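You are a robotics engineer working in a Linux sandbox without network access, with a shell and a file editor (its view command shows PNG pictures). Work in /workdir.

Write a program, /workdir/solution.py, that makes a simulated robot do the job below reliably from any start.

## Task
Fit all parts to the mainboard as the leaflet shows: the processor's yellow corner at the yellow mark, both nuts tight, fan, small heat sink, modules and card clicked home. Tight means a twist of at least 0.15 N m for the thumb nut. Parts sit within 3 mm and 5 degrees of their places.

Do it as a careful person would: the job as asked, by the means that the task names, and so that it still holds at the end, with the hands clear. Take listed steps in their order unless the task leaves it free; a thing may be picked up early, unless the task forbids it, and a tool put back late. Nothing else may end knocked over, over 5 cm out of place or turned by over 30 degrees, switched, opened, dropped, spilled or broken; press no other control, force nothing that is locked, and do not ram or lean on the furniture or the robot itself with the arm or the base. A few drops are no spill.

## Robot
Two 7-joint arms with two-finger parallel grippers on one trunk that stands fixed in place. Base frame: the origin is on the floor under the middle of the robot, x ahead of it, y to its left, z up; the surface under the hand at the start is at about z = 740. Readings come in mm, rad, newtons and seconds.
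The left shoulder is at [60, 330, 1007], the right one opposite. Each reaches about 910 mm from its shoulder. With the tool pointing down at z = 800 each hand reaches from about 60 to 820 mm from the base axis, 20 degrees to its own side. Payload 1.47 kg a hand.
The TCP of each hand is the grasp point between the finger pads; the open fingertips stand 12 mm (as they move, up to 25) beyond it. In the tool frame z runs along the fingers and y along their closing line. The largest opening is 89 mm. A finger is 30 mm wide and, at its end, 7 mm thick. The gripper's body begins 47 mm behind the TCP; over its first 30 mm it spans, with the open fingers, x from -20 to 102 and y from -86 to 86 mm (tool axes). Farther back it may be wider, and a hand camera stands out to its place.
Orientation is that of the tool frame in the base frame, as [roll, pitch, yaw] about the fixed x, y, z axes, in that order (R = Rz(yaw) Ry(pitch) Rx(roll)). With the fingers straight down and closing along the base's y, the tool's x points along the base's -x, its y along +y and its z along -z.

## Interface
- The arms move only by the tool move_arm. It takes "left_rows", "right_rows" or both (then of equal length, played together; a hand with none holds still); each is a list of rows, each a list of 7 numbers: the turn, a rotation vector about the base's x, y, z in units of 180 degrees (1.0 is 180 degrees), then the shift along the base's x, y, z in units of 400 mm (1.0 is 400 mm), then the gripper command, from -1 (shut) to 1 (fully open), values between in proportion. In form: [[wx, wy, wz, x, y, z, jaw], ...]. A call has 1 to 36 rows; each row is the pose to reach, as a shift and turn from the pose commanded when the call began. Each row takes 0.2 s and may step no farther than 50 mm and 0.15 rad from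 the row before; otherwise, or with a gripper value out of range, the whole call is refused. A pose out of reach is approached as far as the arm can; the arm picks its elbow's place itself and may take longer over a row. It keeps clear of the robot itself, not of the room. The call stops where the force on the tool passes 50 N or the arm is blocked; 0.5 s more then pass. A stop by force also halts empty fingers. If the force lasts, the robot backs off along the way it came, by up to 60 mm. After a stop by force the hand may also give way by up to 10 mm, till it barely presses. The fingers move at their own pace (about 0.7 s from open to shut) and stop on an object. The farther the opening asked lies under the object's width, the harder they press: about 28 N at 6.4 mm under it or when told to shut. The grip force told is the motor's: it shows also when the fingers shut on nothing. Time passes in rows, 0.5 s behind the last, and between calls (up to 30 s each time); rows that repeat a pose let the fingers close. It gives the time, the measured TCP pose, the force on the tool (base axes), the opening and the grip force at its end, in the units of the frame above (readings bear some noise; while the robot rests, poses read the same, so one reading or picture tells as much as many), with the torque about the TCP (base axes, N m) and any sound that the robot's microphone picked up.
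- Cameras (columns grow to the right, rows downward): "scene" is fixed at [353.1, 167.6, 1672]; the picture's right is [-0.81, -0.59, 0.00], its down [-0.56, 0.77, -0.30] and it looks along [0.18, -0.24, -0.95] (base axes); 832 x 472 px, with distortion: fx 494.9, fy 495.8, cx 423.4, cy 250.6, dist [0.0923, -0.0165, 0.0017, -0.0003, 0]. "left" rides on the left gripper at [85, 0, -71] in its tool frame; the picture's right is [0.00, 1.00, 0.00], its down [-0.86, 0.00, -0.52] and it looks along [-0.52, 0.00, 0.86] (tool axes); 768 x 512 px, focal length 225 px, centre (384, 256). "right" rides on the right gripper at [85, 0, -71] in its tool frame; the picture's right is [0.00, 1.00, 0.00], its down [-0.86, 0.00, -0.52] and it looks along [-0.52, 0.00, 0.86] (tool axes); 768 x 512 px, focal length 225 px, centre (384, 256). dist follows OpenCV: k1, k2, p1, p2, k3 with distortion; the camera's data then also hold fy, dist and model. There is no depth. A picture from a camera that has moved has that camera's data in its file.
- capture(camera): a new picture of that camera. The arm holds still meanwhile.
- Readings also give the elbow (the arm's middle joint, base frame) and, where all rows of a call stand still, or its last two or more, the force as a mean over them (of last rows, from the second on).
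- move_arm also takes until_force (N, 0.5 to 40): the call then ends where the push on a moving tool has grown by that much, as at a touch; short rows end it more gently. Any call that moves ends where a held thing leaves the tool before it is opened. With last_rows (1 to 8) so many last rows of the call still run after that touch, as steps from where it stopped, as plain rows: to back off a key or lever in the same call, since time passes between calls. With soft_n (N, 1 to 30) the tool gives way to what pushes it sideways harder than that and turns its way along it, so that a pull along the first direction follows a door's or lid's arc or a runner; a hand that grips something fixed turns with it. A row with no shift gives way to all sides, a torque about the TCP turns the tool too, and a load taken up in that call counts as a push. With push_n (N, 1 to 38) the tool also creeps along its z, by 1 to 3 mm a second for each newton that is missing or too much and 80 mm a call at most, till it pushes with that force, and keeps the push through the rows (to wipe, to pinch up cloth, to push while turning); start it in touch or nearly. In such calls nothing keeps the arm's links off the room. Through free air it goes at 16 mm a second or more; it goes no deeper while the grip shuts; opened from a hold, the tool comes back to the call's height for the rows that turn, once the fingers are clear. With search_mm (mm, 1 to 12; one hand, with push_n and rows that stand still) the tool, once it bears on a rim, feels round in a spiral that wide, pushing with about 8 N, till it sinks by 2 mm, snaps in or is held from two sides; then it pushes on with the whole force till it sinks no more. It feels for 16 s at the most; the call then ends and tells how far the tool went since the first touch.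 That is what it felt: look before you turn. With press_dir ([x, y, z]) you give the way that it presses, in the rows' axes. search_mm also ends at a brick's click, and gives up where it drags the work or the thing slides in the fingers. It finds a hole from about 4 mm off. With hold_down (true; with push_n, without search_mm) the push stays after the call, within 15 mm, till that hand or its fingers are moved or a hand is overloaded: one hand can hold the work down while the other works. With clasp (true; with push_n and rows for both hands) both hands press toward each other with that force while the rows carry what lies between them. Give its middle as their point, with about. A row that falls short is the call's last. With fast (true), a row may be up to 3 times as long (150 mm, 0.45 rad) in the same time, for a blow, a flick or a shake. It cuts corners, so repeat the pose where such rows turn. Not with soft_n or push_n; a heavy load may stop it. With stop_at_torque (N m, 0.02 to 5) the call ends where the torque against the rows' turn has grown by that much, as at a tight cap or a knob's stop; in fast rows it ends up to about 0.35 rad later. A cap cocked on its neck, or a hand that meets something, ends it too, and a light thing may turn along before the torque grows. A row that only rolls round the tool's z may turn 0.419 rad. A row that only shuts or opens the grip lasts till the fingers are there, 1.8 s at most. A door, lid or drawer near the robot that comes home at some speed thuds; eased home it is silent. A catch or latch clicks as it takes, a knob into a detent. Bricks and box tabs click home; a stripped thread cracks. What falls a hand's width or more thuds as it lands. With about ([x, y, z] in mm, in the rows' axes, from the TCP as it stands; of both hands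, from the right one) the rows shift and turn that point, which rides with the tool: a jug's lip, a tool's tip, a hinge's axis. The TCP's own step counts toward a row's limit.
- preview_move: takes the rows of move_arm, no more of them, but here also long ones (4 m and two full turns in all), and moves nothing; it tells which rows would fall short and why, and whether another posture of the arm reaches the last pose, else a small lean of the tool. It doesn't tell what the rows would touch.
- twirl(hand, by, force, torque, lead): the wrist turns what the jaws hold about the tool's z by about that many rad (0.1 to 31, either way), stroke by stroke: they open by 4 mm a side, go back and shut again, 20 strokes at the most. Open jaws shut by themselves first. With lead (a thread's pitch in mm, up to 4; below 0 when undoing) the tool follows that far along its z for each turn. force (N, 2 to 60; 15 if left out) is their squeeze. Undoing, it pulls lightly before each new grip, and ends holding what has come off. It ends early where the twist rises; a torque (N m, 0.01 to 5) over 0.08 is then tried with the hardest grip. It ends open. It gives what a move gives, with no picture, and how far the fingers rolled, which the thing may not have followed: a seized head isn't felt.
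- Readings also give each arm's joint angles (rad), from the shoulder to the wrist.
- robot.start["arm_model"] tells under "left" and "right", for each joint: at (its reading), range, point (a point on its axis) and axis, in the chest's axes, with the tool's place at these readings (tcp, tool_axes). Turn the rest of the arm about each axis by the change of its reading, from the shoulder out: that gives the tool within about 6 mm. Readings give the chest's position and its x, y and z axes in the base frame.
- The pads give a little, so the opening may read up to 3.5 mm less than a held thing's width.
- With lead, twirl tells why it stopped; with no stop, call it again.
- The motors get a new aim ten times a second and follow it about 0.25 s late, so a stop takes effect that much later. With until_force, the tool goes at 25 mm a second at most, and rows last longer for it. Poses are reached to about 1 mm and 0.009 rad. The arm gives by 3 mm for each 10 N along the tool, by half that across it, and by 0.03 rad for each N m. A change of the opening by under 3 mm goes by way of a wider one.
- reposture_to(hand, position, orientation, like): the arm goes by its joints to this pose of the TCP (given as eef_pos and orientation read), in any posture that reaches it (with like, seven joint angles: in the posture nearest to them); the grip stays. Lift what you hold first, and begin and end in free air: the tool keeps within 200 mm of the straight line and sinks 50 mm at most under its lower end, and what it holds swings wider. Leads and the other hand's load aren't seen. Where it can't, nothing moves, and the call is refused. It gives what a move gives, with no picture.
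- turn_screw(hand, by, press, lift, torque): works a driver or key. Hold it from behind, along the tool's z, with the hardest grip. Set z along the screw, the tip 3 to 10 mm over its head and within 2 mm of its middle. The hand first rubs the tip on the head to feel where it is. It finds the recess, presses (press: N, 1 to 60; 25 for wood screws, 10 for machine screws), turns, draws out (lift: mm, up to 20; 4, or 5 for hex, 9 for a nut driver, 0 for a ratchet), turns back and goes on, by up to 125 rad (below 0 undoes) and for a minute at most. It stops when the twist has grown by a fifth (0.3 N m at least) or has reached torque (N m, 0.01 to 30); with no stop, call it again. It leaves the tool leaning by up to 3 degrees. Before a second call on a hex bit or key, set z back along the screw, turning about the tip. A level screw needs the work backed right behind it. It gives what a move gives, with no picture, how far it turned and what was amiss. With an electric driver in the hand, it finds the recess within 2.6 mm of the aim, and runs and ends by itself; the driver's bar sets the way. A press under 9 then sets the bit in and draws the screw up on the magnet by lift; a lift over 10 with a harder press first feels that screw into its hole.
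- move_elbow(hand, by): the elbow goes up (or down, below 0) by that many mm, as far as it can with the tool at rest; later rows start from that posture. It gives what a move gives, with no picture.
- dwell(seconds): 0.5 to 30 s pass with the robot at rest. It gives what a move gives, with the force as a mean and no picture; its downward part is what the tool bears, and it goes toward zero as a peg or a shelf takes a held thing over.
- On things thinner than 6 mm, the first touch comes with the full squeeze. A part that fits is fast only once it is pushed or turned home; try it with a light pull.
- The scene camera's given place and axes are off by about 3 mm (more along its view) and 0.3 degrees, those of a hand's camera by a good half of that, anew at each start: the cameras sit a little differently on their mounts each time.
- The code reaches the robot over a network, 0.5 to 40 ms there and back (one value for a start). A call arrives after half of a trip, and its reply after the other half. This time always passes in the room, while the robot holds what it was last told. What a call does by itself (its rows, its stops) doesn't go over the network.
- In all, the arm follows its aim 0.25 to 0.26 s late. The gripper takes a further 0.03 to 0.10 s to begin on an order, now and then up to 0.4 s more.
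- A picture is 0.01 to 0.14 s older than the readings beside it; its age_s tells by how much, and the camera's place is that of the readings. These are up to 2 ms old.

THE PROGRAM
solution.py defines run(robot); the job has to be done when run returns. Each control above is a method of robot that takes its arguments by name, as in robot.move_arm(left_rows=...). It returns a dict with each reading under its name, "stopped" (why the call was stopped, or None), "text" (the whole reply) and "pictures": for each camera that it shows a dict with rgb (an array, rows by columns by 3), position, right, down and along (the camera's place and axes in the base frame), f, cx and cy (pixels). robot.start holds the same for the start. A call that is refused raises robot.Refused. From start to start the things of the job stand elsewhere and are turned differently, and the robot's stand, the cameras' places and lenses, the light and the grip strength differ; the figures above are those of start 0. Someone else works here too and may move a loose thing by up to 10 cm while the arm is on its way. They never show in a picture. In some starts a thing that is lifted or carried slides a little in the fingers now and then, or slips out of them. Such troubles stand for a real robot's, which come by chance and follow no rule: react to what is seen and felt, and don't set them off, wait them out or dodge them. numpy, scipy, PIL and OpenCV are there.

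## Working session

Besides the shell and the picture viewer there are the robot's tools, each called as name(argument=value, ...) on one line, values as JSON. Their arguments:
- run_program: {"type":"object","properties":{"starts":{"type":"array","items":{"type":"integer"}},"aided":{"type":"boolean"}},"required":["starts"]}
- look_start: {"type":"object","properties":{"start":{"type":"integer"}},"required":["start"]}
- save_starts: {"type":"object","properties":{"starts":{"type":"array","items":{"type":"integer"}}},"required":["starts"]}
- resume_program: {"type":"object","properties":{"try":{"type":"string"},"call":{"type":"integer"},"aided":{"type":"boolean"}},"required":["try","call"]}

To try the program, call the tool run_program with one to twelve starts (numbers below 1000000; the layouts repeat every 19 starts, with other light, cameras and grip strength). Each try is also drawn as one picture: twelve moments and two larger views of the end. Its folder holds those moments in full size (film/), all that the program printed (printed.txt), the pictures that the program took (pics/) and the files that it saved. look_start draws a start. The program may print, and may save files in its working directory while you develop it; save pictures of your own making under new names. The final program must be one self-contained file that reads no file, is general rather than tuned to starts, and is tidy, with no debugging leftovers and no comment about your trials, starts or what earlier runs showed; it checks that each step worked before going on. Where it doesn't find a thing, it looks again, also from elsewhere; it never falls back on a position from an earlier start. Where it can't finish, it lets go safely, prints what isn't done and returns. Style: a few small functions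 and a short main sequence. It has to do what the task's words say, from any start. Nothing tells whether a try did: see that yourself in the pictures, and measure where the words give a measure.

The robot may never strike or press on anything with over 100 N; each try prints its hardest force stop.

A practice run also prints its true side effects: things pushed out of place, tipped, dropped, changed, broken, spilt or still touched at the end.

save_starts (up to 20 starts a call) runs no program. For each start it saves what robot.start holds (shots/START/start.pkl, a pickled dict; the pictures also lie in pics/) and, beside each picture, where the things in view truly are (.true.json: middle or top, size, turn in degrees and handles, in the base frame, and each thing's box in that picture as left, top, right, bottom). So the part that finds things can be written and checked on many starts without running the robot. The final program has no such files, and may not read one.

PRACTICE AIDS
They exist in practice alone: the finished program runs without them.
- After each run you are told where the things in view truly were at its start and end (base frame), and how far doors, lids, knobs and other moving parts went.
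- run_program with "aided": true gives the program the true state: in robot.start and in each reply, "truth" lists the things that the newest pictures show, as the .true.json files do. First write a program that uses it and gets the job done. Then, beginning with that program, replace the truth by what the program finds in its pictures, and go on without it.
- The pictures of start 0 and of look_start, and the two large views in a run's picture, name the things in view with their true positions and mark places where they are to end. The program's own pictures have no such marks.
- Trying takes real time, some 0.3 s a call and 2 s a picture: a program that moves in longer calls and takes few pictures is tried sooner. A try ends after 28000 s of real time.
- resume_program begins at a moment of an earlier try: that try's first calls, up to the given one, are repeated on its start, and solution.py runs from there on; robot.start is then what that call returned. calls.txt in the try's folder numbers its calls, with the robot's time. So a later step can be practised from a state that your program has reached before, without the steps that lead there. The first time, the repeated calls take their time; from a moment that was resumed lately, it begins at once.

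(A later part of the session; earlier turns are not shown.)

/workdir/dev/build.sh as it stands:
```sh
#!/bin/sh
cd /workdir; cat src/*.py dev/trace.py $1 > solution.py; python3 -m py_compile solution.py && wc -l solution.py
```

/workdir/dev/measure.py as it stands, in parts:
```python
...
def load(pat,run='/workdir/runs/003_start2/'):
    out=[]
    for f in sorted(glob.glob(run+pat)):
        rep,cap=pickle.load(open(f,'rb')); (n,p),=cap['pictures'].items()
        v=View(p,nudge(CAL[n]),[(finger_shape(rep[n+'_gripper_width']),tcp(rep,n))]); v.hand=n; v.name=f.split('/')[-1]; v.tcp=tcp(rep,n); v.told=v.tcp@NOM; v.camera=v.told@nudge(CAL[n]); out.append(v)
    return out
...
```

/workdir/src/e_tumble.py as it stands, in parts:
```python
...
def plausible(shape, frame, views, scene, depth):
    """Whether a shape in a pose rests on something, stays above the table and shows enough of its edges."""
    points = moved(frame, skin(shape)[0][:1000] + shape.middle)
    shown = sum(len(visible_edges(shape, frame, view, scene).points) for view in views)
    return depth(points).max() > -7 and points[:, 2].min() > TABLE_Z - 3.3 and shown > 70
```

```bash
cd /workdir; for i in $(seq 110); do pgrep -f 'dev/cands.py' >/dev/null || break; sleep 5; done; python3 - <<'EOF'
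import pickle
R=sum((pickle.load(open(f,'rb')) for f in ('/tmp/c3.pkl','/tmp/c4.pkl')),[])
def old(c):
    if c['kind']==2: return c['sure']+0.15+c['merit'] if c['sure']>0.45 else -1
    s=c['sure']+c['merit']+0.05*min(0,c['room']+1)-0.08*c['kind']
    return s if min(c['sure']+c['merit']/4,s)>0.45 and c['room']>-4 and c['merit']>0 and c['deep']>-7 else -1
def new(c): return old(c) if c['kind']==2 or c['low']>-3.4 and sum(c['n'])>70 else -1
def show(c): return f"k{c['kind']} s{c['sure']:.2f} m{c['merit']:.2f} r{c['room']:.0f} n{c['n']} low{c['low']:.0f} dp{c['deep']:.0f} e{c['err']:.0f}"
print(len(R))
for r in R:
    a,b=max(r['out'],key=old),max(r['out'],key=new)
    if a is not b and old(a)>0 or (old(a)>0)!=(new(b)>0): print('CHANGED',r['st'],r['ids'][0],r['name'][:9],show(a),'->',new(b)>0 and show(b))
    elif (r['d']<40)!=(new(b)>0) or new(b)>0 and b['err']>5: print(r['st'],r['ids'][0],r['name'][:9],round(r['d']),new(b)>0 and show(b))
print(sorted(round(max(r['out'],key=old)['low'],1) for r in R if old(max(r['out'],key=old))>0)[:8], sorted(sum(max(r['out'],key=old)['n']) for r in R if old(max(r['out'],key=old))>0)[:8])
EOF
```

```text
103
157 38 first thu 8 False
157 70 first thu 25 False
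114 185 small hea 3 False
114 188 small hea 3 False
114 191 small hea 8 False
115 33 first thu 2 False
119 53 fan 2 False
[np.float64(-1.0), np.float64(-1.0), np.float64(-0.9), np.float64(-0.8), np.float64(-0.7), np.float64(-0.6), np.float64(-0.5), np.float64(-0.5)] [87, 87, 96, 96, 123, 141, 141, 147]
```

```bash
cd /workdir; sed -i 's/and shown > 70/and shown > 60/' src/e_tumble.py; python3 dev/final.py /tmp/f.py; (cat dev/slippy.py; echo "def run(robot): drill(robot, ('clock','video'))") > /tmp/x.py; dev/build.sh /tmp/x.py; rm -rf runs/025_start*/pics
```

```text
1649 lines; longest 120 ; over 120: 0
1763 solution.py
```

run_program(starts=[184,185,186,187,188,189,190,191,192,193], aided=true)

```text
start 184: the program ran to its end; ended at 1537 s after 686 calls; force stops 0; side effects: none; picture: runs/026_start184/film.png
truly, at the start (base frame, mm): mainboard middle [550.0, -37.0, 762.0], turned -94.0 degrees; processor middle [499.0, -203.0, 761.0], turned -82.0 degrees; large heat sink middle [712.0, -212.0, 755.0], turned 175.0 degrees; clock cell middle [550.0, -194.0, 758.0], turned -82.0 degrees; thumb nut middle [498.0, -257.0, 764.0], turned -82.0 degrees; thumb nut middle [544.0, -251.0, 764.0], turned -82.0 degrees; processor fan middle [730.0, 156.0, 747.0], turned 87.0 degrees; small heat sink middle [605.0, 147.0, 749.0], turned -134.0 degrees; flash module middle [599.0, -213.0, 767.0], turned -82.0 degrees; video card middle [465.0, 106.0, 777.0], turned 5.0 degrees; memory module middle [460.0, 179.0, 764.0], turned 5.0 degrees; memory module middle [462.0, 144.0, 764.0], turned 5.0 degrees; card holder middle [462.0, 144.0, 749.0], turned -85.0 degrees; parts holder middle [546.0, -221.0, 751.0], turned -82.0 degrees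; large red button middle [508.0, 410.0, 755.0], turned -90.0 degrees; blue lead middle [468.0, -373.0, 742.0]
truly, at the end (base frame, mm): mainboard middle [550.0, -37.0, 762.0], turned -94.0 degrees; large heat sink middle [568.0, -37.0, 782.0], turned -94.0 degrees; clock cell middle [559.0, -138.0, 750.0], turned -94.0 degrees; thumb nut middle [498.0, -257.0, 764.0], turned -82.0 degrees; thumb nut middle [544.0, -251.0, 764.0], turned -82.0 degrees; processor fan middle [568.0, -37.0, 800.0], turned 176.0 degrees; small heat sink middle [539.0, 30.0, 766.0], turned -93.0 degrees; flash module middle [603.0, -108.0, 776.0], turned -94.0 degrees; video card middle [543.0, 75.0, 744.0], turned -10.0 degrees; memory module middle [436.0, 191.0, 764.0], turned 2.0 degrees; memory module middle [437.0, 156.0, 764.0], turned 2.0 degrees; blue lead middle [468.0, -373.0, 742.0]; large red button middle [508.0, 410.0, 755.0], turned -90.0 degrees; card holder middle [437.0, 157.0, 749.0], turned -88.0 degrees; large blue button middle [508.0, 470.0, 755.0], turned -90.0 degrees; parts holder middle [546.0, -221.0, 751.0], turned -82.0 degrees
Looking again, because the clock cell slipped out of the fingers.
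Looking again, because the video card slipped out of the fingers.
Looking again, because the fingers missed the video card.
Looking again, because the fingers missed the video card.
Looking again, because the fingers missed the video card.
Looking again, because the fingers missed the video card.
Looking again, because the fingers missed the video card.
Looking again, because the fingers missed the video card.

start 185: the program ran to its end; ended at 737 s after 386 calls; force stops 0; side effects: none; picture: runs/026_start185/film.png
truly, at the start (base frame, mm): mainboard middle [582.0, 8.0, 762.0], turned -89.0 degrees; processor middle [461.0, -139.0, 761.0], turned -94.0 degrees; large heat sink middle [712.0, -128.0, 755.0], turned -178.0 degrees; clock cell middle [513.0, -140.0, 758.0], turned -94.0 degrees; thumb nut middle [450.0, -193.0, 764.0], turned -94.0 degrees; thumb nut middle [495.0, -195.0, 764.0], turned -94.0 degrees; processor fan middle [630.0, 191.0, 747.0], turned -52.0 degrees; small heat sink middle [737.0, 21.0, 749.0], turned -42.0 degrees; flash module middle [557.0, -169.0, 767.0], turned -94.0 degrees; video card middle [455.0, 155.0, 777.0], turned -10.0 degrees; memory module middle [467.0, 226.0, 764.0], turned -10.0 degrees; memory module middle [462.0, 192.0, 764.0], turned -10.0 degrees; parts holder middle [503.0, -166.0, 751.0], turned -94.0 degrees; card holder middle [462.0, 192.0, 749.0], turned -100.0 degrees; blue lead middle [468.0, -323.0, 742.0]; blue plug middle [591.0, -284.0, 746.0], turned -90.0 degrees
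truly, at the end (base frame, mm): mainboard middle [582.0, 8.0, 762.0], turned -89.0 degrees; large heat sink middle [600.0, 8.0, 782.0], turned -89.0 degrees; clock cell middle [639.0, 77.0, 766.0], turned -88.0 degrees; thumb nut middle [450.0, -193.0, 764.0], turned -94.0 degrees; thumb nut middle [495.0, -195.0, 764.0], turned -94.0 degrees; processor fan middle [600.0, 8.0, 800.0], turned 1.0 degrees; small heat sink middle [566.0, 73.0, 766.0], turned 2.0 degrees; flash module middle [641.0, -59.0, 776.0], turned -89.0 degrees; video card middle [651.0, 9.0, 786.0], turned -89.0 degrees; memory module middle [465.0, 224.0, 764.0], turned -8.0 degrees; memory module middle [460.0, 190.0, 764.0], turned -8.0 degrees; blue lead middle [468.0, -323.0, 742.0]; red lead middle [467.0, -437.0, 742.0]; card holder middle [460.0, 189.0, 749.0], turned -98.0 degrees; blue plug middle [591.0, -284.0, 746.0], turned -90.0 degrees; parts holder middle [503.0, -166.0, 751.0], turned -94.0 degrees
Looking again, because the clock cell slipped out of the fingers.
Looking again, because the video card slipped out of the fingers.
Looking again, because the fingers missed the video card.
Looking again, because the fingers missed the video card.
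Looking again, because the video card slipped out of the fingers.

start 186: the program ran to its end; ended at 492 s after 294 calls; force stops 0; side effects: none; picture: runs/026_start186/film.png
truly, at the start (base frame, mm): mainboard middle [553.0, -38.0, 762.0], turned -86.0 degrees; processor middle [426.0, -197.0, 761.0], turned -108.0 degrees; large heat sink middle [658.0, -251.0, 755.0], turned -34.0 degrees; clock cell middle [476.0, -211.0, 758.0], turned -108.0 degrees; thumb nut middle [402.0, -246.0, 764.0], turned -108.0 degrees; thumb nut middle [446.0, -260.0, 764.0], turned -108.0 degrees; processor fan middle [705.0, 161.0, 747.0], turned 82.0 degrees; small heat sink middle [689.0, 45.0, 749.0], turned 43.0 degrees; flash module middle [512.0, -250.0, 767.0], turned -108.0 degrees; video card middle [465.0, 90.0, 777.0], turned 3.0 degrees; memory module middle [460.0, 163.0, 764.0], turned 3.0 degrees; memory module middle [463.0, 128.0, 764.0], turned 3.0 degrees; card holder middle [462.0, 128.0, 749.0], turned -87.0 degrees; parts holder middle [460.0, -234.0, 751.0], turned -108.0 degrees; blue lead middle [468.0, -373.0, 742.0]; blue plug middle [591.0, -334.0, 746.0], turned -90.0 degrees
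truly, at the end (base frame, mm): mainboard middle [553.0, -38.0, 762.0], turned -86.0 degrees; large heat sink middle [570.0, -37.0, 782.0], turned -86.0 degrees; clock cell middle [606.0, 33.0, 766.0], turned -86.0 degrees; thumb nut middle [402.0, -246.0, 764.0], turned -107.0 degrees; thumb nut middle [446.0, -260.0, 764.0], turned -107.0 degrees; processor fan middle [570.0, -37.0, 800.0], turned -176.0 degrees; small heat sink middle [533.0, 27.0, 766.0], turned 94.0 degrees; flash module middle [615.0, -102.0, 776.0], turned -86.0 degrees; video card middle [622.0, -34.0, 786.0], turned -86.0 degrees; memory module middle [460.0, 163.0, 764.0], turned 3.0 degrees; memory module middle [463.0, 128.0, 764.0], turned 3.0 degrees; blue lead middle [468.0, -373.0, 742.0]; parts holder middle [460.0, -233.0, 751.0], turned -107.0 degrees; large red button middle [508.0, 410.0, 755.0], turned -90.0 degrees; large green button middle [568.0, 410.0, 755.0], turned -90.0 degrees; red lead middle [467.0, -487.0, 742.0]
Looking again, because the clock cell slipped out of the fingers.
Looking again, because the video card slipped out of the fingers.

start 187: the program ran to its end; ended at 1084 s after 528 calls; force stops 0; side effects: none; picture: runs/026_start187/film.png
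truly, at the start (base frame, mm): mainboard middle [589.0, 20.0, 762.0], turned -95.0 degrees; processor middle [436.0, -131.0, 761.0], turned -104.0 degrees; large heat sink middle [673.0, -196.0, 755.0], turned 168.0 degrees; clock cell middle [487.0, -142.0, 758.0], turned -104.0 degrees; thumb nut middle [415.0, -181.0, 764.0], turned -104.0 degrees; thumb nut middle [460.0, -192.0, 764.0], turned -104.0 degrees; processor fan middle [682.0, 162.0, 747.0], turned 80.0 degrees; small heat sink middle [617.0, 186.0, 749.0], turned -164.0 degrees; flash module middle [525.0, -178.0, 767.0], turned -104.0 degrees; video card middle [484.0, 157.0, 777.0], turned 1.0 degrees; memory module middle [483.0, 230.0, 764.0], turned 1.0 degrees; memory module middle [483.0, 195.0, 764.0], turned 1.0 degrees; parts holder middle [473.0, -165.0, 751.0], turned -104.0 degrees; card holder middle [483.0, 196.0, 749.0], turned -89.0 degrees; blue lead middle [468.0, -323.0, 742.0]; blue plug middle [591.0, -284.0, 746.0], turned -90.0 degrees
truly, at the end (base frame, mm): mainboard middle [589.0, 20.0, 762.0], turned -95.0 degrees; large heat sink middle [607.0, 19.0, 782.0], turned 85.0 degrees; clock cell middle [652.0, 84.0, 766.0], turned 86.0 degrees; thumb nut middle [415.0, -181.0, 764.0], turned -104.0 degrees; thumb nut middle [460.0, -192.0, 764.0], turned -104.0 degrees; processor fan middle [607.0, 19.0, 800.0], turned 175.0 degrees; small heat sink middle [579.0, 87.0, 766.0], turned 176.0 degrees; flash module middle [641.0, -52.0, 776.0], turned -95.0 degrees; video card middle [658.0, 14.0, 786.0], turned -94.0 degrees; memory module middle [483.0, 230.0, 764.0], turned 1.0 degrees; memory module middle [483.0, 195.0, 764.0], turned 1.0 degrees; blue lead middle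 [468.0, -323.0, 742.0]; red lead middle [467.0, -437.0, 742.0]; card holder middle [483.0, 196.0, 749.0], turned -89.0 degrees; large red button middle [508.0, 460.0, 755.0], turned -90.0 degrees; parts holder middle [473.0, -165.0, 751.0], turned -104.0 degrees
Looking again, because the fingers missed the large heat sink.
Looking again, because the clock cell slipped out of the fingers.
Looking again, because the clock cell had to be pushed free.
Looking again, because the clock cell had to be pushed free.
Looking again, because the video card slipped out of the fingers.
Looking again, because the fingers missed the video card.
Looking again, because the fingers missed the video card.

start 188: the program ran to its end; ended at 759 s after 411 calls; force stops 0; side effects: none; picture: runs/026_start188/film.png
truly, at the start (base frame, mm): mainboard middle [690.0, -32.0, 762.0], turned -91.0 degrees; processor middle [504.0, -207.0, 761.0], turned -90.0 degrees; large heat sink middle [810.0, -224.0, 755.0], turned 10.0 degrees; clock cell middle [556.0, -205.0, 758.0], turned -90.0 degrees; thumb nut middle [496.0, -261.0, 764.0], turned -90.0 degrees; thumb nut middle [542.0, -261.0, 764.0], turned -90.0 degrees; processor fan middle [744.0, 121.0, 747.0], turned -160.0 degrees; small heat sink middle [831.0, 13.0, 749.0], turned -109.0 degrees; flash module middle [602.0, -231.0, 767.0], turned -90.0 degrees; video card middle [556.0, 100.0, 777.0], turned -6.0 degrees; memory module middle [563.0, 172.0, 764.0], turned -6.0 degrees; memory module middle [559.0, 138.0, 764.0], turned -6.0 degrees; card holder middle [559.0, 138.0, 749.0], turned -96.0 degrees; parts holder middle [548.0, -231.0, 751.0], turned -90.0 degrees; large red button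 middle [608.0, 410.0, 755.0], turned -90.0 degrees; blue lead middle [568.0, -373.0, 742.0]
truly, at the end (base frame, mm): mainboard middle [690.0, -31.0, 762.0], turned -91.0 degrees; large heat sink middle [708.0, -32.0, 782.0], turned 89.0 degrees; clock cell middle [749.0, 35.0, 766.0], turned -91.0 degrees; thumb nut middle [496.0, -261.0, 764.0], turned -90.0 degrees; thumb nut middle [542.0, -261.0, 764.0], turned -90.0 degrees; processor fan middle [708.0, -32.0, 800.0], turned 89.0 degrees; small heat sink middle [676.0, 35.0, 766.0], turned -92.0 degrees; flash module middle [746.0, -101.0, 776.0], turned -91.0 degrees; video card middle [669.0, 126.0, 743.0], turned 82.0 degrees; memory module middle [562.0, 172.0, 764.0], turned -6.0 degrees; memory module middle [558.0, 139.0, 764.0], turned -6.0 degrees; parts holder middle [548.0, -231.0, 751.0], turned -90.0 degrees; blue lead middle [568.0, -373.0, 742.0]; large red button middle [608.0, 410.0, 755.0], turned -90.0 degrees; red lead middle [567.0, -487.0, 742.0]; card holder middle [559.0, 138.0, 749.0], turned -96.0 degrees
Looking again, because the fan slipped out of the fingers.
Looking again, because the clock cell slipped out of the fingers.
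Looking again, because the video card slipped out of the fingers.
Looking again, because the fingers missed the video card.
Looking again, because the fingers missed the video card.

start 189: the program ran to its end; ended at 1147 s after 520 calls; force stops 0; side effects: none; picture: runs/026_start189/film.png
truly, at the start (base frame, mm): mainboard middle [561.0, -38.0, 762.0], turned -91.0 degrees; processor middle [454.0, -224.0, 761.0], turned -70.0 degrees; large heat sink middle [719.0, -234.0, 755.0], turned -43.0 degrees; clock cell middle [502.0, -205.0, 758.0], turned -70.0 degrees; thumb nut middle [465.0, -278.0, 764.0], turned -70.0 degrees; thumb nut middle [508.0, -262.0, 764.0], turned -70.0 degrees; processor fan middle [723.0, 146.0, 747.0], turned 35.0 degrees; small heat sink middle [638.0, 106.0, 749.0], turned -59.0 degrees; flash module middle [554.0, -213.0, 767.0], turned -70.0 degrees; video card middle [504.0, 105.0, 777.0], turned -3.0 degrees; memory module middle [508.0, 178.0, 764.0], turned -3.0 degrees; memory module middle [506.0, 143.0, 764.0], turned -3.0 degrees; card holder middle [506.0, 143.0, 749.0], turned -93.0 degrees; large red button middle [508.0, 410.0, 755.0], turned -90.0 degrees; large green button middle [568.0, 410.0, 755.0], turned -90.0 degrees; large white button middle [628.0, 410.0, 755.0], turned -90.0 degrees
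truly, at the end (base frame, mm): mainboard middle [561.0, -38.0, 762.0], turned -91.0 degrees; large heat sink middle [580.0, -37.0, 782.0], turned 89.0 degrees; clock cell middle [796.0, -83.0, 750.0], turned -179.0 degrees; thumb nut middle [465.0, -278.0, 764.0], turned -70.0 degrees; thumb nut middle [508.0, -262.0, 764.0], turned -70.0 degrees; processor fan middle [580.0, -37.0, 800.0], turned 89.0 degrees; small heat sink middle [547.0, 29.0, 766.0], turned -1.0 degrees; flash module middle [618.0, -107.0, 776.0], turned 89.0 degrees; video card middle [630.0, -39.0, 786.0], turned -91.0 degrees; memory module middle [507.0, 178.0, 764.0], turned -3.0 degrees; memory module middle [505.0, 143.0, 764.0], turned -3.0 degrees; blue lead middle [468.0, -373.0, 742.0]; parts holder middle [504.0, -232.0, 751.0], turned -70.0 degrees; large green button middle [568.0, 410.0, 755.0], turned -90.0 degrees; red lead middle [467.0, -487.0, 742.0]; blue plug middle [591.0, -334.0, 746.0], turned -90.0 degrees
Looking again, because the clock cell slipped out of the fingers.
Looking again, because the video card slipped out of the fingers.

start 190: the program ran to its end; ended at 635 s after 338 calls; force stops 0; side effects: none; picture: runs/026_start190/film.png
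truly, at the start (base frame, mm): mainboard middle [491.0, -30.0, 762.0], turned 9.0 degrees; processor middle [435.0, -230.0, 761.0], turned -73.0 degrees; large heat sink middle [653.0, -185.0, 755.0], turned -75.0 degrees; clock cell middle [484.0, -213.0, 758.0], turned -73.0 degrees; thumb nut middle [443.0, -284.0, 764.0], turned -73.0 degrees; thumb nut middle [487.0, -271.0, 764.0], turned -73.0 degrees; processor fan middle [725.0, 149.0, 747.0], turned -12.0 degrees; small heat sink middle [664.0, 61.0, 749.0], turned 154.0 degrees; flash module middle [536.0, -225.0, 767.0], turned -73.0 degrees; video card middle [485.0, 115.0, 777.0], turned -3.0 degrees; memory module middle [489.0, 188.0, 764.0], turned -3.0 degrees; memory module middle [487.0, 153.0, 764.0], turned -3.0 degrees; parts holder middle [484.0, -241.0, 751.0], turned -73.0 degrees; blue plug middle [590.0, -334.0, 746.0], turned -90.0 degrees; blue lead middle [467.0, -373.0, 742.0]; blue plug middle [590.0, -412.0, 746.0], turned -90.0 degrees
truly, at the end (base frame, mm): mainboard middle [491.0, -30.0, 762.0], turned 9.0 degrees; large heat sink middle [488.0, -13.0, 782.0], turned -171.0 degrees; clock cell middle [414.0, 16.0, 766.0], turned 9.0 degrees; thumb nut middle [443.0, -284.0, 764.0], turned -73.0 degrees; thumb nut middle [487.0, -271.0, 764.0], turned -73.0 degrees; processor fan middle [488.0, -13.0, 800.0], turned 9.0 degrees; small heat sink middle [428.0, -56.0, 766.0], turned 99.0 degrees; flash module middle [548.0, 38.0, 776.0], turned -171.0 degrees; video card middle [479.0, 38.0, 786.0], turned 9.0 degrees; memory module middle [489.0, 188.0, 764.0], turned -3.0 degrees; memory module middle [487.0, 153.0, 764.0], turned -3.0 degrees; blue lead middle [467.0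, -373.0, 742.0]; parts holder middle [484.0, -241.0, 751.0], turned -73.0 degrees; large red button middle [508.0, 410.0, 755.0], turned -90.0 degrees; large blue button middle [508.0, 470.0, 755.0], turned -90.0 degrees; large green button middle [568.0, 410.0, 755.0], turned -90.0 degrees
Looking again, because the processor slipped out of the fingers.
Looking again, because the clock cell slipped out of the fingers.
Looking again, because the video card slipped out of the fingers.

start 191: the program ran to its end; ended at 726 s after 386 calls; force stops 0; side effects: none; picture: runs/026_start191/film.png
truly, at the start (base frame, mm): mainboard middle [541.0, -25.0, 762.0], turned -87.0 degrees; processor middle [442.0, -175.0, 761.0], turned -111.0 degrees; large heat sink middle [664.0, -225.0, 755.0], turned -6.0 degrees; clock cell middle [491.0, -192.0, 758.0], turned -111.0 degrees; thumb nut middle [415.0, -223.0, 764.0], turned -111.0 degrees; thumb nut middle [458.0, -239.0, 764.0], turned -111.0 degrees; processor fan middle [665.0, 202.0, 747.0], turned -135.0 degrees; small heat sink middle [748.0, 8.0, 749.0], turned 121.0 degrees; flash module middle [524.0, -233.0, 767.0], turned -111.0 degrees; video card middle [526.0, 109.0, 777.0], turned 5.0 degrees; memory module middle [519.0, 181.0, 764.0], turned 5.0 degrees; memory module middle [522.0, 147.0, 764.0], turned 5.0 degrees; parts holder middle [474.0, -213.0, 751.0], turned -111.0 degrees; card holder middle [522.0, 147.0, 749.0], turned -85.0 degrees; blue lead middle [468.0, -373.0, 742.0]; large red button middle [508.0, 410.0, 755.0], turned -90.0 degrees
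truly, at the end (base frame, mm): mainboard middle [541.0, -25.0, 762.0], turned -87.0 degrees; large heat sink middle [559.0, -25.0, 782.0], turned 93.0 degrees; clock cell middle [595.0, 46.0, 766.0], turned 93.0 degrees; thumb nut middle [415.0, -222.0, 764.0], turned -111.0 degrees; thumb nut middle [457.0, -239.0, 764.0], turned -111.0 degrees; processor fan middle [559.0, -25.0, 800.0], turned -87.0 degrees; small heat sink middle [522.0, 40.0, 766.0], turned -177.0 degrees; flash module middle [603.0, -89.0, 776.0], turned -87.0 degrees; video card middle [611.0, -21.0, 786.0], turned -87.0 degrees; memory module middle [519.0, 181.0, 764.0], turned 5.0 degrees; memory module middle [523.0, 146.0, 764.0], turned 5.0 degrees; blue lead middle [468.0, -373.0, 742.0]; large red button middle [508.0, 410.0, 755.0], turned -90.0 degrees; parts holder middle [474.0, -213.0, 751.0], turned -111.0 degrees; blue plug middle [591.0, -334.0, 746.0], turned -90.0 degrees; red lead middle [467.0, -487.0, 742.0]
Looking again, because the clock cell slipped out of the fingers.
Looking again, because the video card slipped out of the fingers.

start 192: the program ran to its end; ended at 628 s after 342 calls; force stops 0; side effects: none; picture: runs/026_start192/film.png
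truly, at the start (base frame, mm): mainboard middle [565.0, -25.0, 762.0], turned -95.0 degrees; processor middle [424.0, -167.0, 761.0], turned -95.0 degrees; large heat sink middle [636.0, -233.0, 755.0], turned -84.0 degrees; clock cell middle [476.0, -170.0, 758.0], turned -95.0 degrees; thumb nut middle [411.0, -220.0, 764.0], turned -95.0 degrees; thumb nut middle [457.0, -224.0, 764.0], turned -95.0 degrees; processor fan middle [717.0, 125.0, 747.0], turned -82.0 degrees; small heat sink middle [637.0, 175.0, 749.0], turned 163.0 degrees; flash module middle [519.0, -199.0, 767.0], turned -95.0 degrees; video card middle [509.0, 103.0, 777.0], turned 0.0 degrees; memory module middle [510.0, 176.0, 764.0], turned 0.0 degrees; memory module middle [510.0, 141.0, 764.0], turned 0.0 degrees; card holder middle [510.0, 141.0, 749.0], turned -90.0 degrees; parts holder middle [465.0, -195.0, 751.0], turned -95.0 degrees; large red button middle [508.0, 410.0, 755.0], turned -90.0 degrees; large green button middle [568.0, 410.0, 755.0], turned -90.0 degrees
truly, at the end (base frame, mm): mainboard middle [563.0, -24.0, 762.0], turned -94.0 degrees; large heat sink middle [581.0, -25.0, 782.0], turned -94.0 degrees; clock cell middle [626.0, 39.0, 766.0], turned -95.0 degrees; thumb nut middle [411.0, -220.0, 764.0], turned -95.0 degrees; thumb nut middle [457.0, -224.0, 764.0], turned -95.0 degrees; processor fan middle [581.0, -25.0, 800.0], turned -4.0 degrees; small heat sink middle [553.0, 43.0, 766.0], turned -95.0 degrees; flash module middle [615.0, -96.0, 776.0], turned -94.0 degrees; video card middle [631.0, -29.0, 786.0], turned -94.0 degrees; memory module middle [509.0, 175.0, 764.0], turned 0.0 degrees; memory module middle [510.0, 141.0, 764.0],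 turned 0.0 degrees; blue lead middle [468.0, -373.0, 742.0]; large red button middle [508.0, 410.0, 755.0], turned -90.0 degrees; parts holder middle [465.0, -195.0, 751.0], turned -95.0 degrees; large green button middle [568.0, 410.0, 755.0], turned -90.0 degrees; red lead middle [467.0, -487.0, 742.0]
Looking again, because the clock cell slipped out of the fingers.
Looking again, because the video card slipped out of the fingers.
Looking again, because the fingers missed the video card.

start 193: the program ran to its end; ended at 1227 s after 552 calls; force stops 0; side effects: none; picture: runs/026_start193/film.png
truly, at the start (base frame, mm): mainboard middle [622.0, -76.0, 762.0], turned -96.0 degrees; processor middle [482.0, -233.0, 761.0], turned -113.0 degrees; large heat sink middle [754.0, -252.0, 755.0], turned 47.0 degrees; clock cell middle [530.0, -252.0, 758.0], turned -113.0 degrees; thumb nut middle [453.0, -280.0, 764.0], turned -113.0 degrees; thumb nut middle [495.0, -298.0, 764.0], turned -113.0 degrees; processor fan middle [692.0, 77.0, 747.0], turned -149.0 degrees; small heat sink middle [770.0, 16.0, 749.0], turned 117.0 degrees; flash module middle [562.0, -294.0, 767.0], turned -113.0 degrees; video card middle [529.0, 61.0, 777.0], turned -8.0 degrees; memory module middle [539.0, 133.0, 764.0], turned -8.0 degrees; memory module middle [534.0, 99.0, 764.0], turned -8.0 degrees; parts holder middle [513.0, -273.0, 751.0], turned -113.0 degrees; blue lead middle [518.0, -423.0, 742.0]; card holder middle [534.0, 99.0, 749.0], turned -98.0 degrees; blue plug middle [641.0, -384.0, 746.0], turned -90.0 degrees
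truly, at the end (base frame, mm): mainboard middle [622.0, -76.0, 762.0], turned -96.0 degrees; processor middle [639.0, -78.0, 763.0], turned -96.0 degrees; large heat sink middle [639.0, -79.0, 782.0], turned 84.0 degrees; clock cell middle [647.0, -76.0, 817.0], turned -103.0 degrees; thumb nut middle [454.0, -280.0, 764.0], turned -113.0 degrees; thumb nut middle [496.0, -298.0, 764.0], turned -113.0 degrees; processor fan middle [639.0, -79.0, 800.0], turned -96.0 degrees; small heat sink middle [614.0, -9.0, 766.0], turned 84.0 degrees; flash module middle [672.0, -150.0, 776.0], turned -96.0 degrees; video card middle [691.0, -83.0, 787.0], turned -96.0 degrees; memory module middle [539.0, 133.0, 764.0], turned -8.0 degrees; memory module middle [534.0, 99.0, 764.0], turned -8.0 degrees; parts holder middle [513.0, -273.0, 751.0], turned -113.0 degrees; blue lead middle [518.0, -423.0, 742.0]; blue plug middle [641.0, -384.0, 746.0], turned -90.0 degrees; red lead middle [517.0, -537.0, 742.0]
Looking again, because the clock cell slipped out of the fingers.
Looking again, because the video card slipped out of the fingers.
Looking again, because the fingers missed the video card.
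Looking again, because the fingers missed the video card.
```

```bash
cd /workdir; cp /tmp/final_024.py solution.py; cat > dev/dr.sh <<'EOF'
#!/bin/bash
# usage: dr.sh RUN: short course of each start of a drill
for d in $(ls -dv /workdir/runs/$1_start*); do echo -n "[${d##*start}] "; grep RESULT $d/log.txt | sed -n '/induced/,$p' | sed -E 's/ *RESULT //; s/ module//; s/clock //; s/video //; s/first /1/; s/second /2/; s/thumb //; s/ heat sink//' | awk '{ if ($1=="insert") printf "%s(%s) ", $2, substr($NF,1,1); else if ($1=="stopped") printf "<%s> ", $0; else if ($1=="induced") printf "| "; else if ($1=="lost") printf "L:%s ", $4; else if ($1=="found") printf "f "; else printf "%s ", $1 }'; echo; done
EOF
chmod +x dev/dr.sh; dev/dr.sh 026
```

```text
[184] | L:slipped <stopped Trouble('the cell cannot be found') > | L:slipped f L:missed f L:missed f L:missed f L:missed f L:missed f L:missed f <stopped Trouble('the left arm was stopped on its way') > 
[185] | L:slipped f L:slipped f L:missed f L:missed f | L:slipped f card(T) 
[186] | L:slipped f cell(F) | L:slipped f card(T) 
[187] | L:slipped f shove L:had f shove L:had f cell(F) | L:slipped f L:missed f L:missed f card(T) 
[188] | L:slipped f cell(F) | L:slipped f L:missed f L:missed f <stopped Trouble('the left arm was stopped on its way') > 
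[189] | L:slipped <stopped Trouble('the cell cannot be found') > | L:slipped f card(T) 
[190] | L:slipped f | L:slipped f card(T) 
[191] | L:slipped f cell(F) | L:slipped f card(T) 
[192] | L:slipped f | L:slipped f L:missed f card(T) 
[193] | L:slipped <stopped Trouble('the cell cannot be found') > | L:slipped f L:missed f L:missed f untangle card(T) 
```

```bash
cd /workdir; ls; cmp solution.py /tmp/final_024.py && echo same; wc -l solution.py src/*; ls dev; ls -d runs/* 2>/dev/null | tail -5
```

```text
__pycache__
dev
pics
runs
shots
solution.py
src
start0
same
  1627 solution.py
    73 src/a_head.py
   106 src/b_shape.py
   139 src/c_kit.py
   170 src/d_fit.py
    96 src/e_search.py
   170 src/e_tumble.py
   197 src/f_arm.py
   218 src/g_bench.py
   141 src/h_plan.py
   359 src/i_job.py
  3296 total
ba.py
build.sh
cands.py
cpucheck.py
dr.sh
drops.py
drun.sh
dtest.py
ev.sh
final.py
fv.py
geo.py
layouts.pkl
lib0.py
lib1.py
measure.py
mont.py
off.py
prof.py
replay.py
res.sh
sinks.py
slippy.py
sub.py
trace.py
runs/026_start189
runs/026_start190
runs/026_start191
runs/026_start192
runs/026_start193
```

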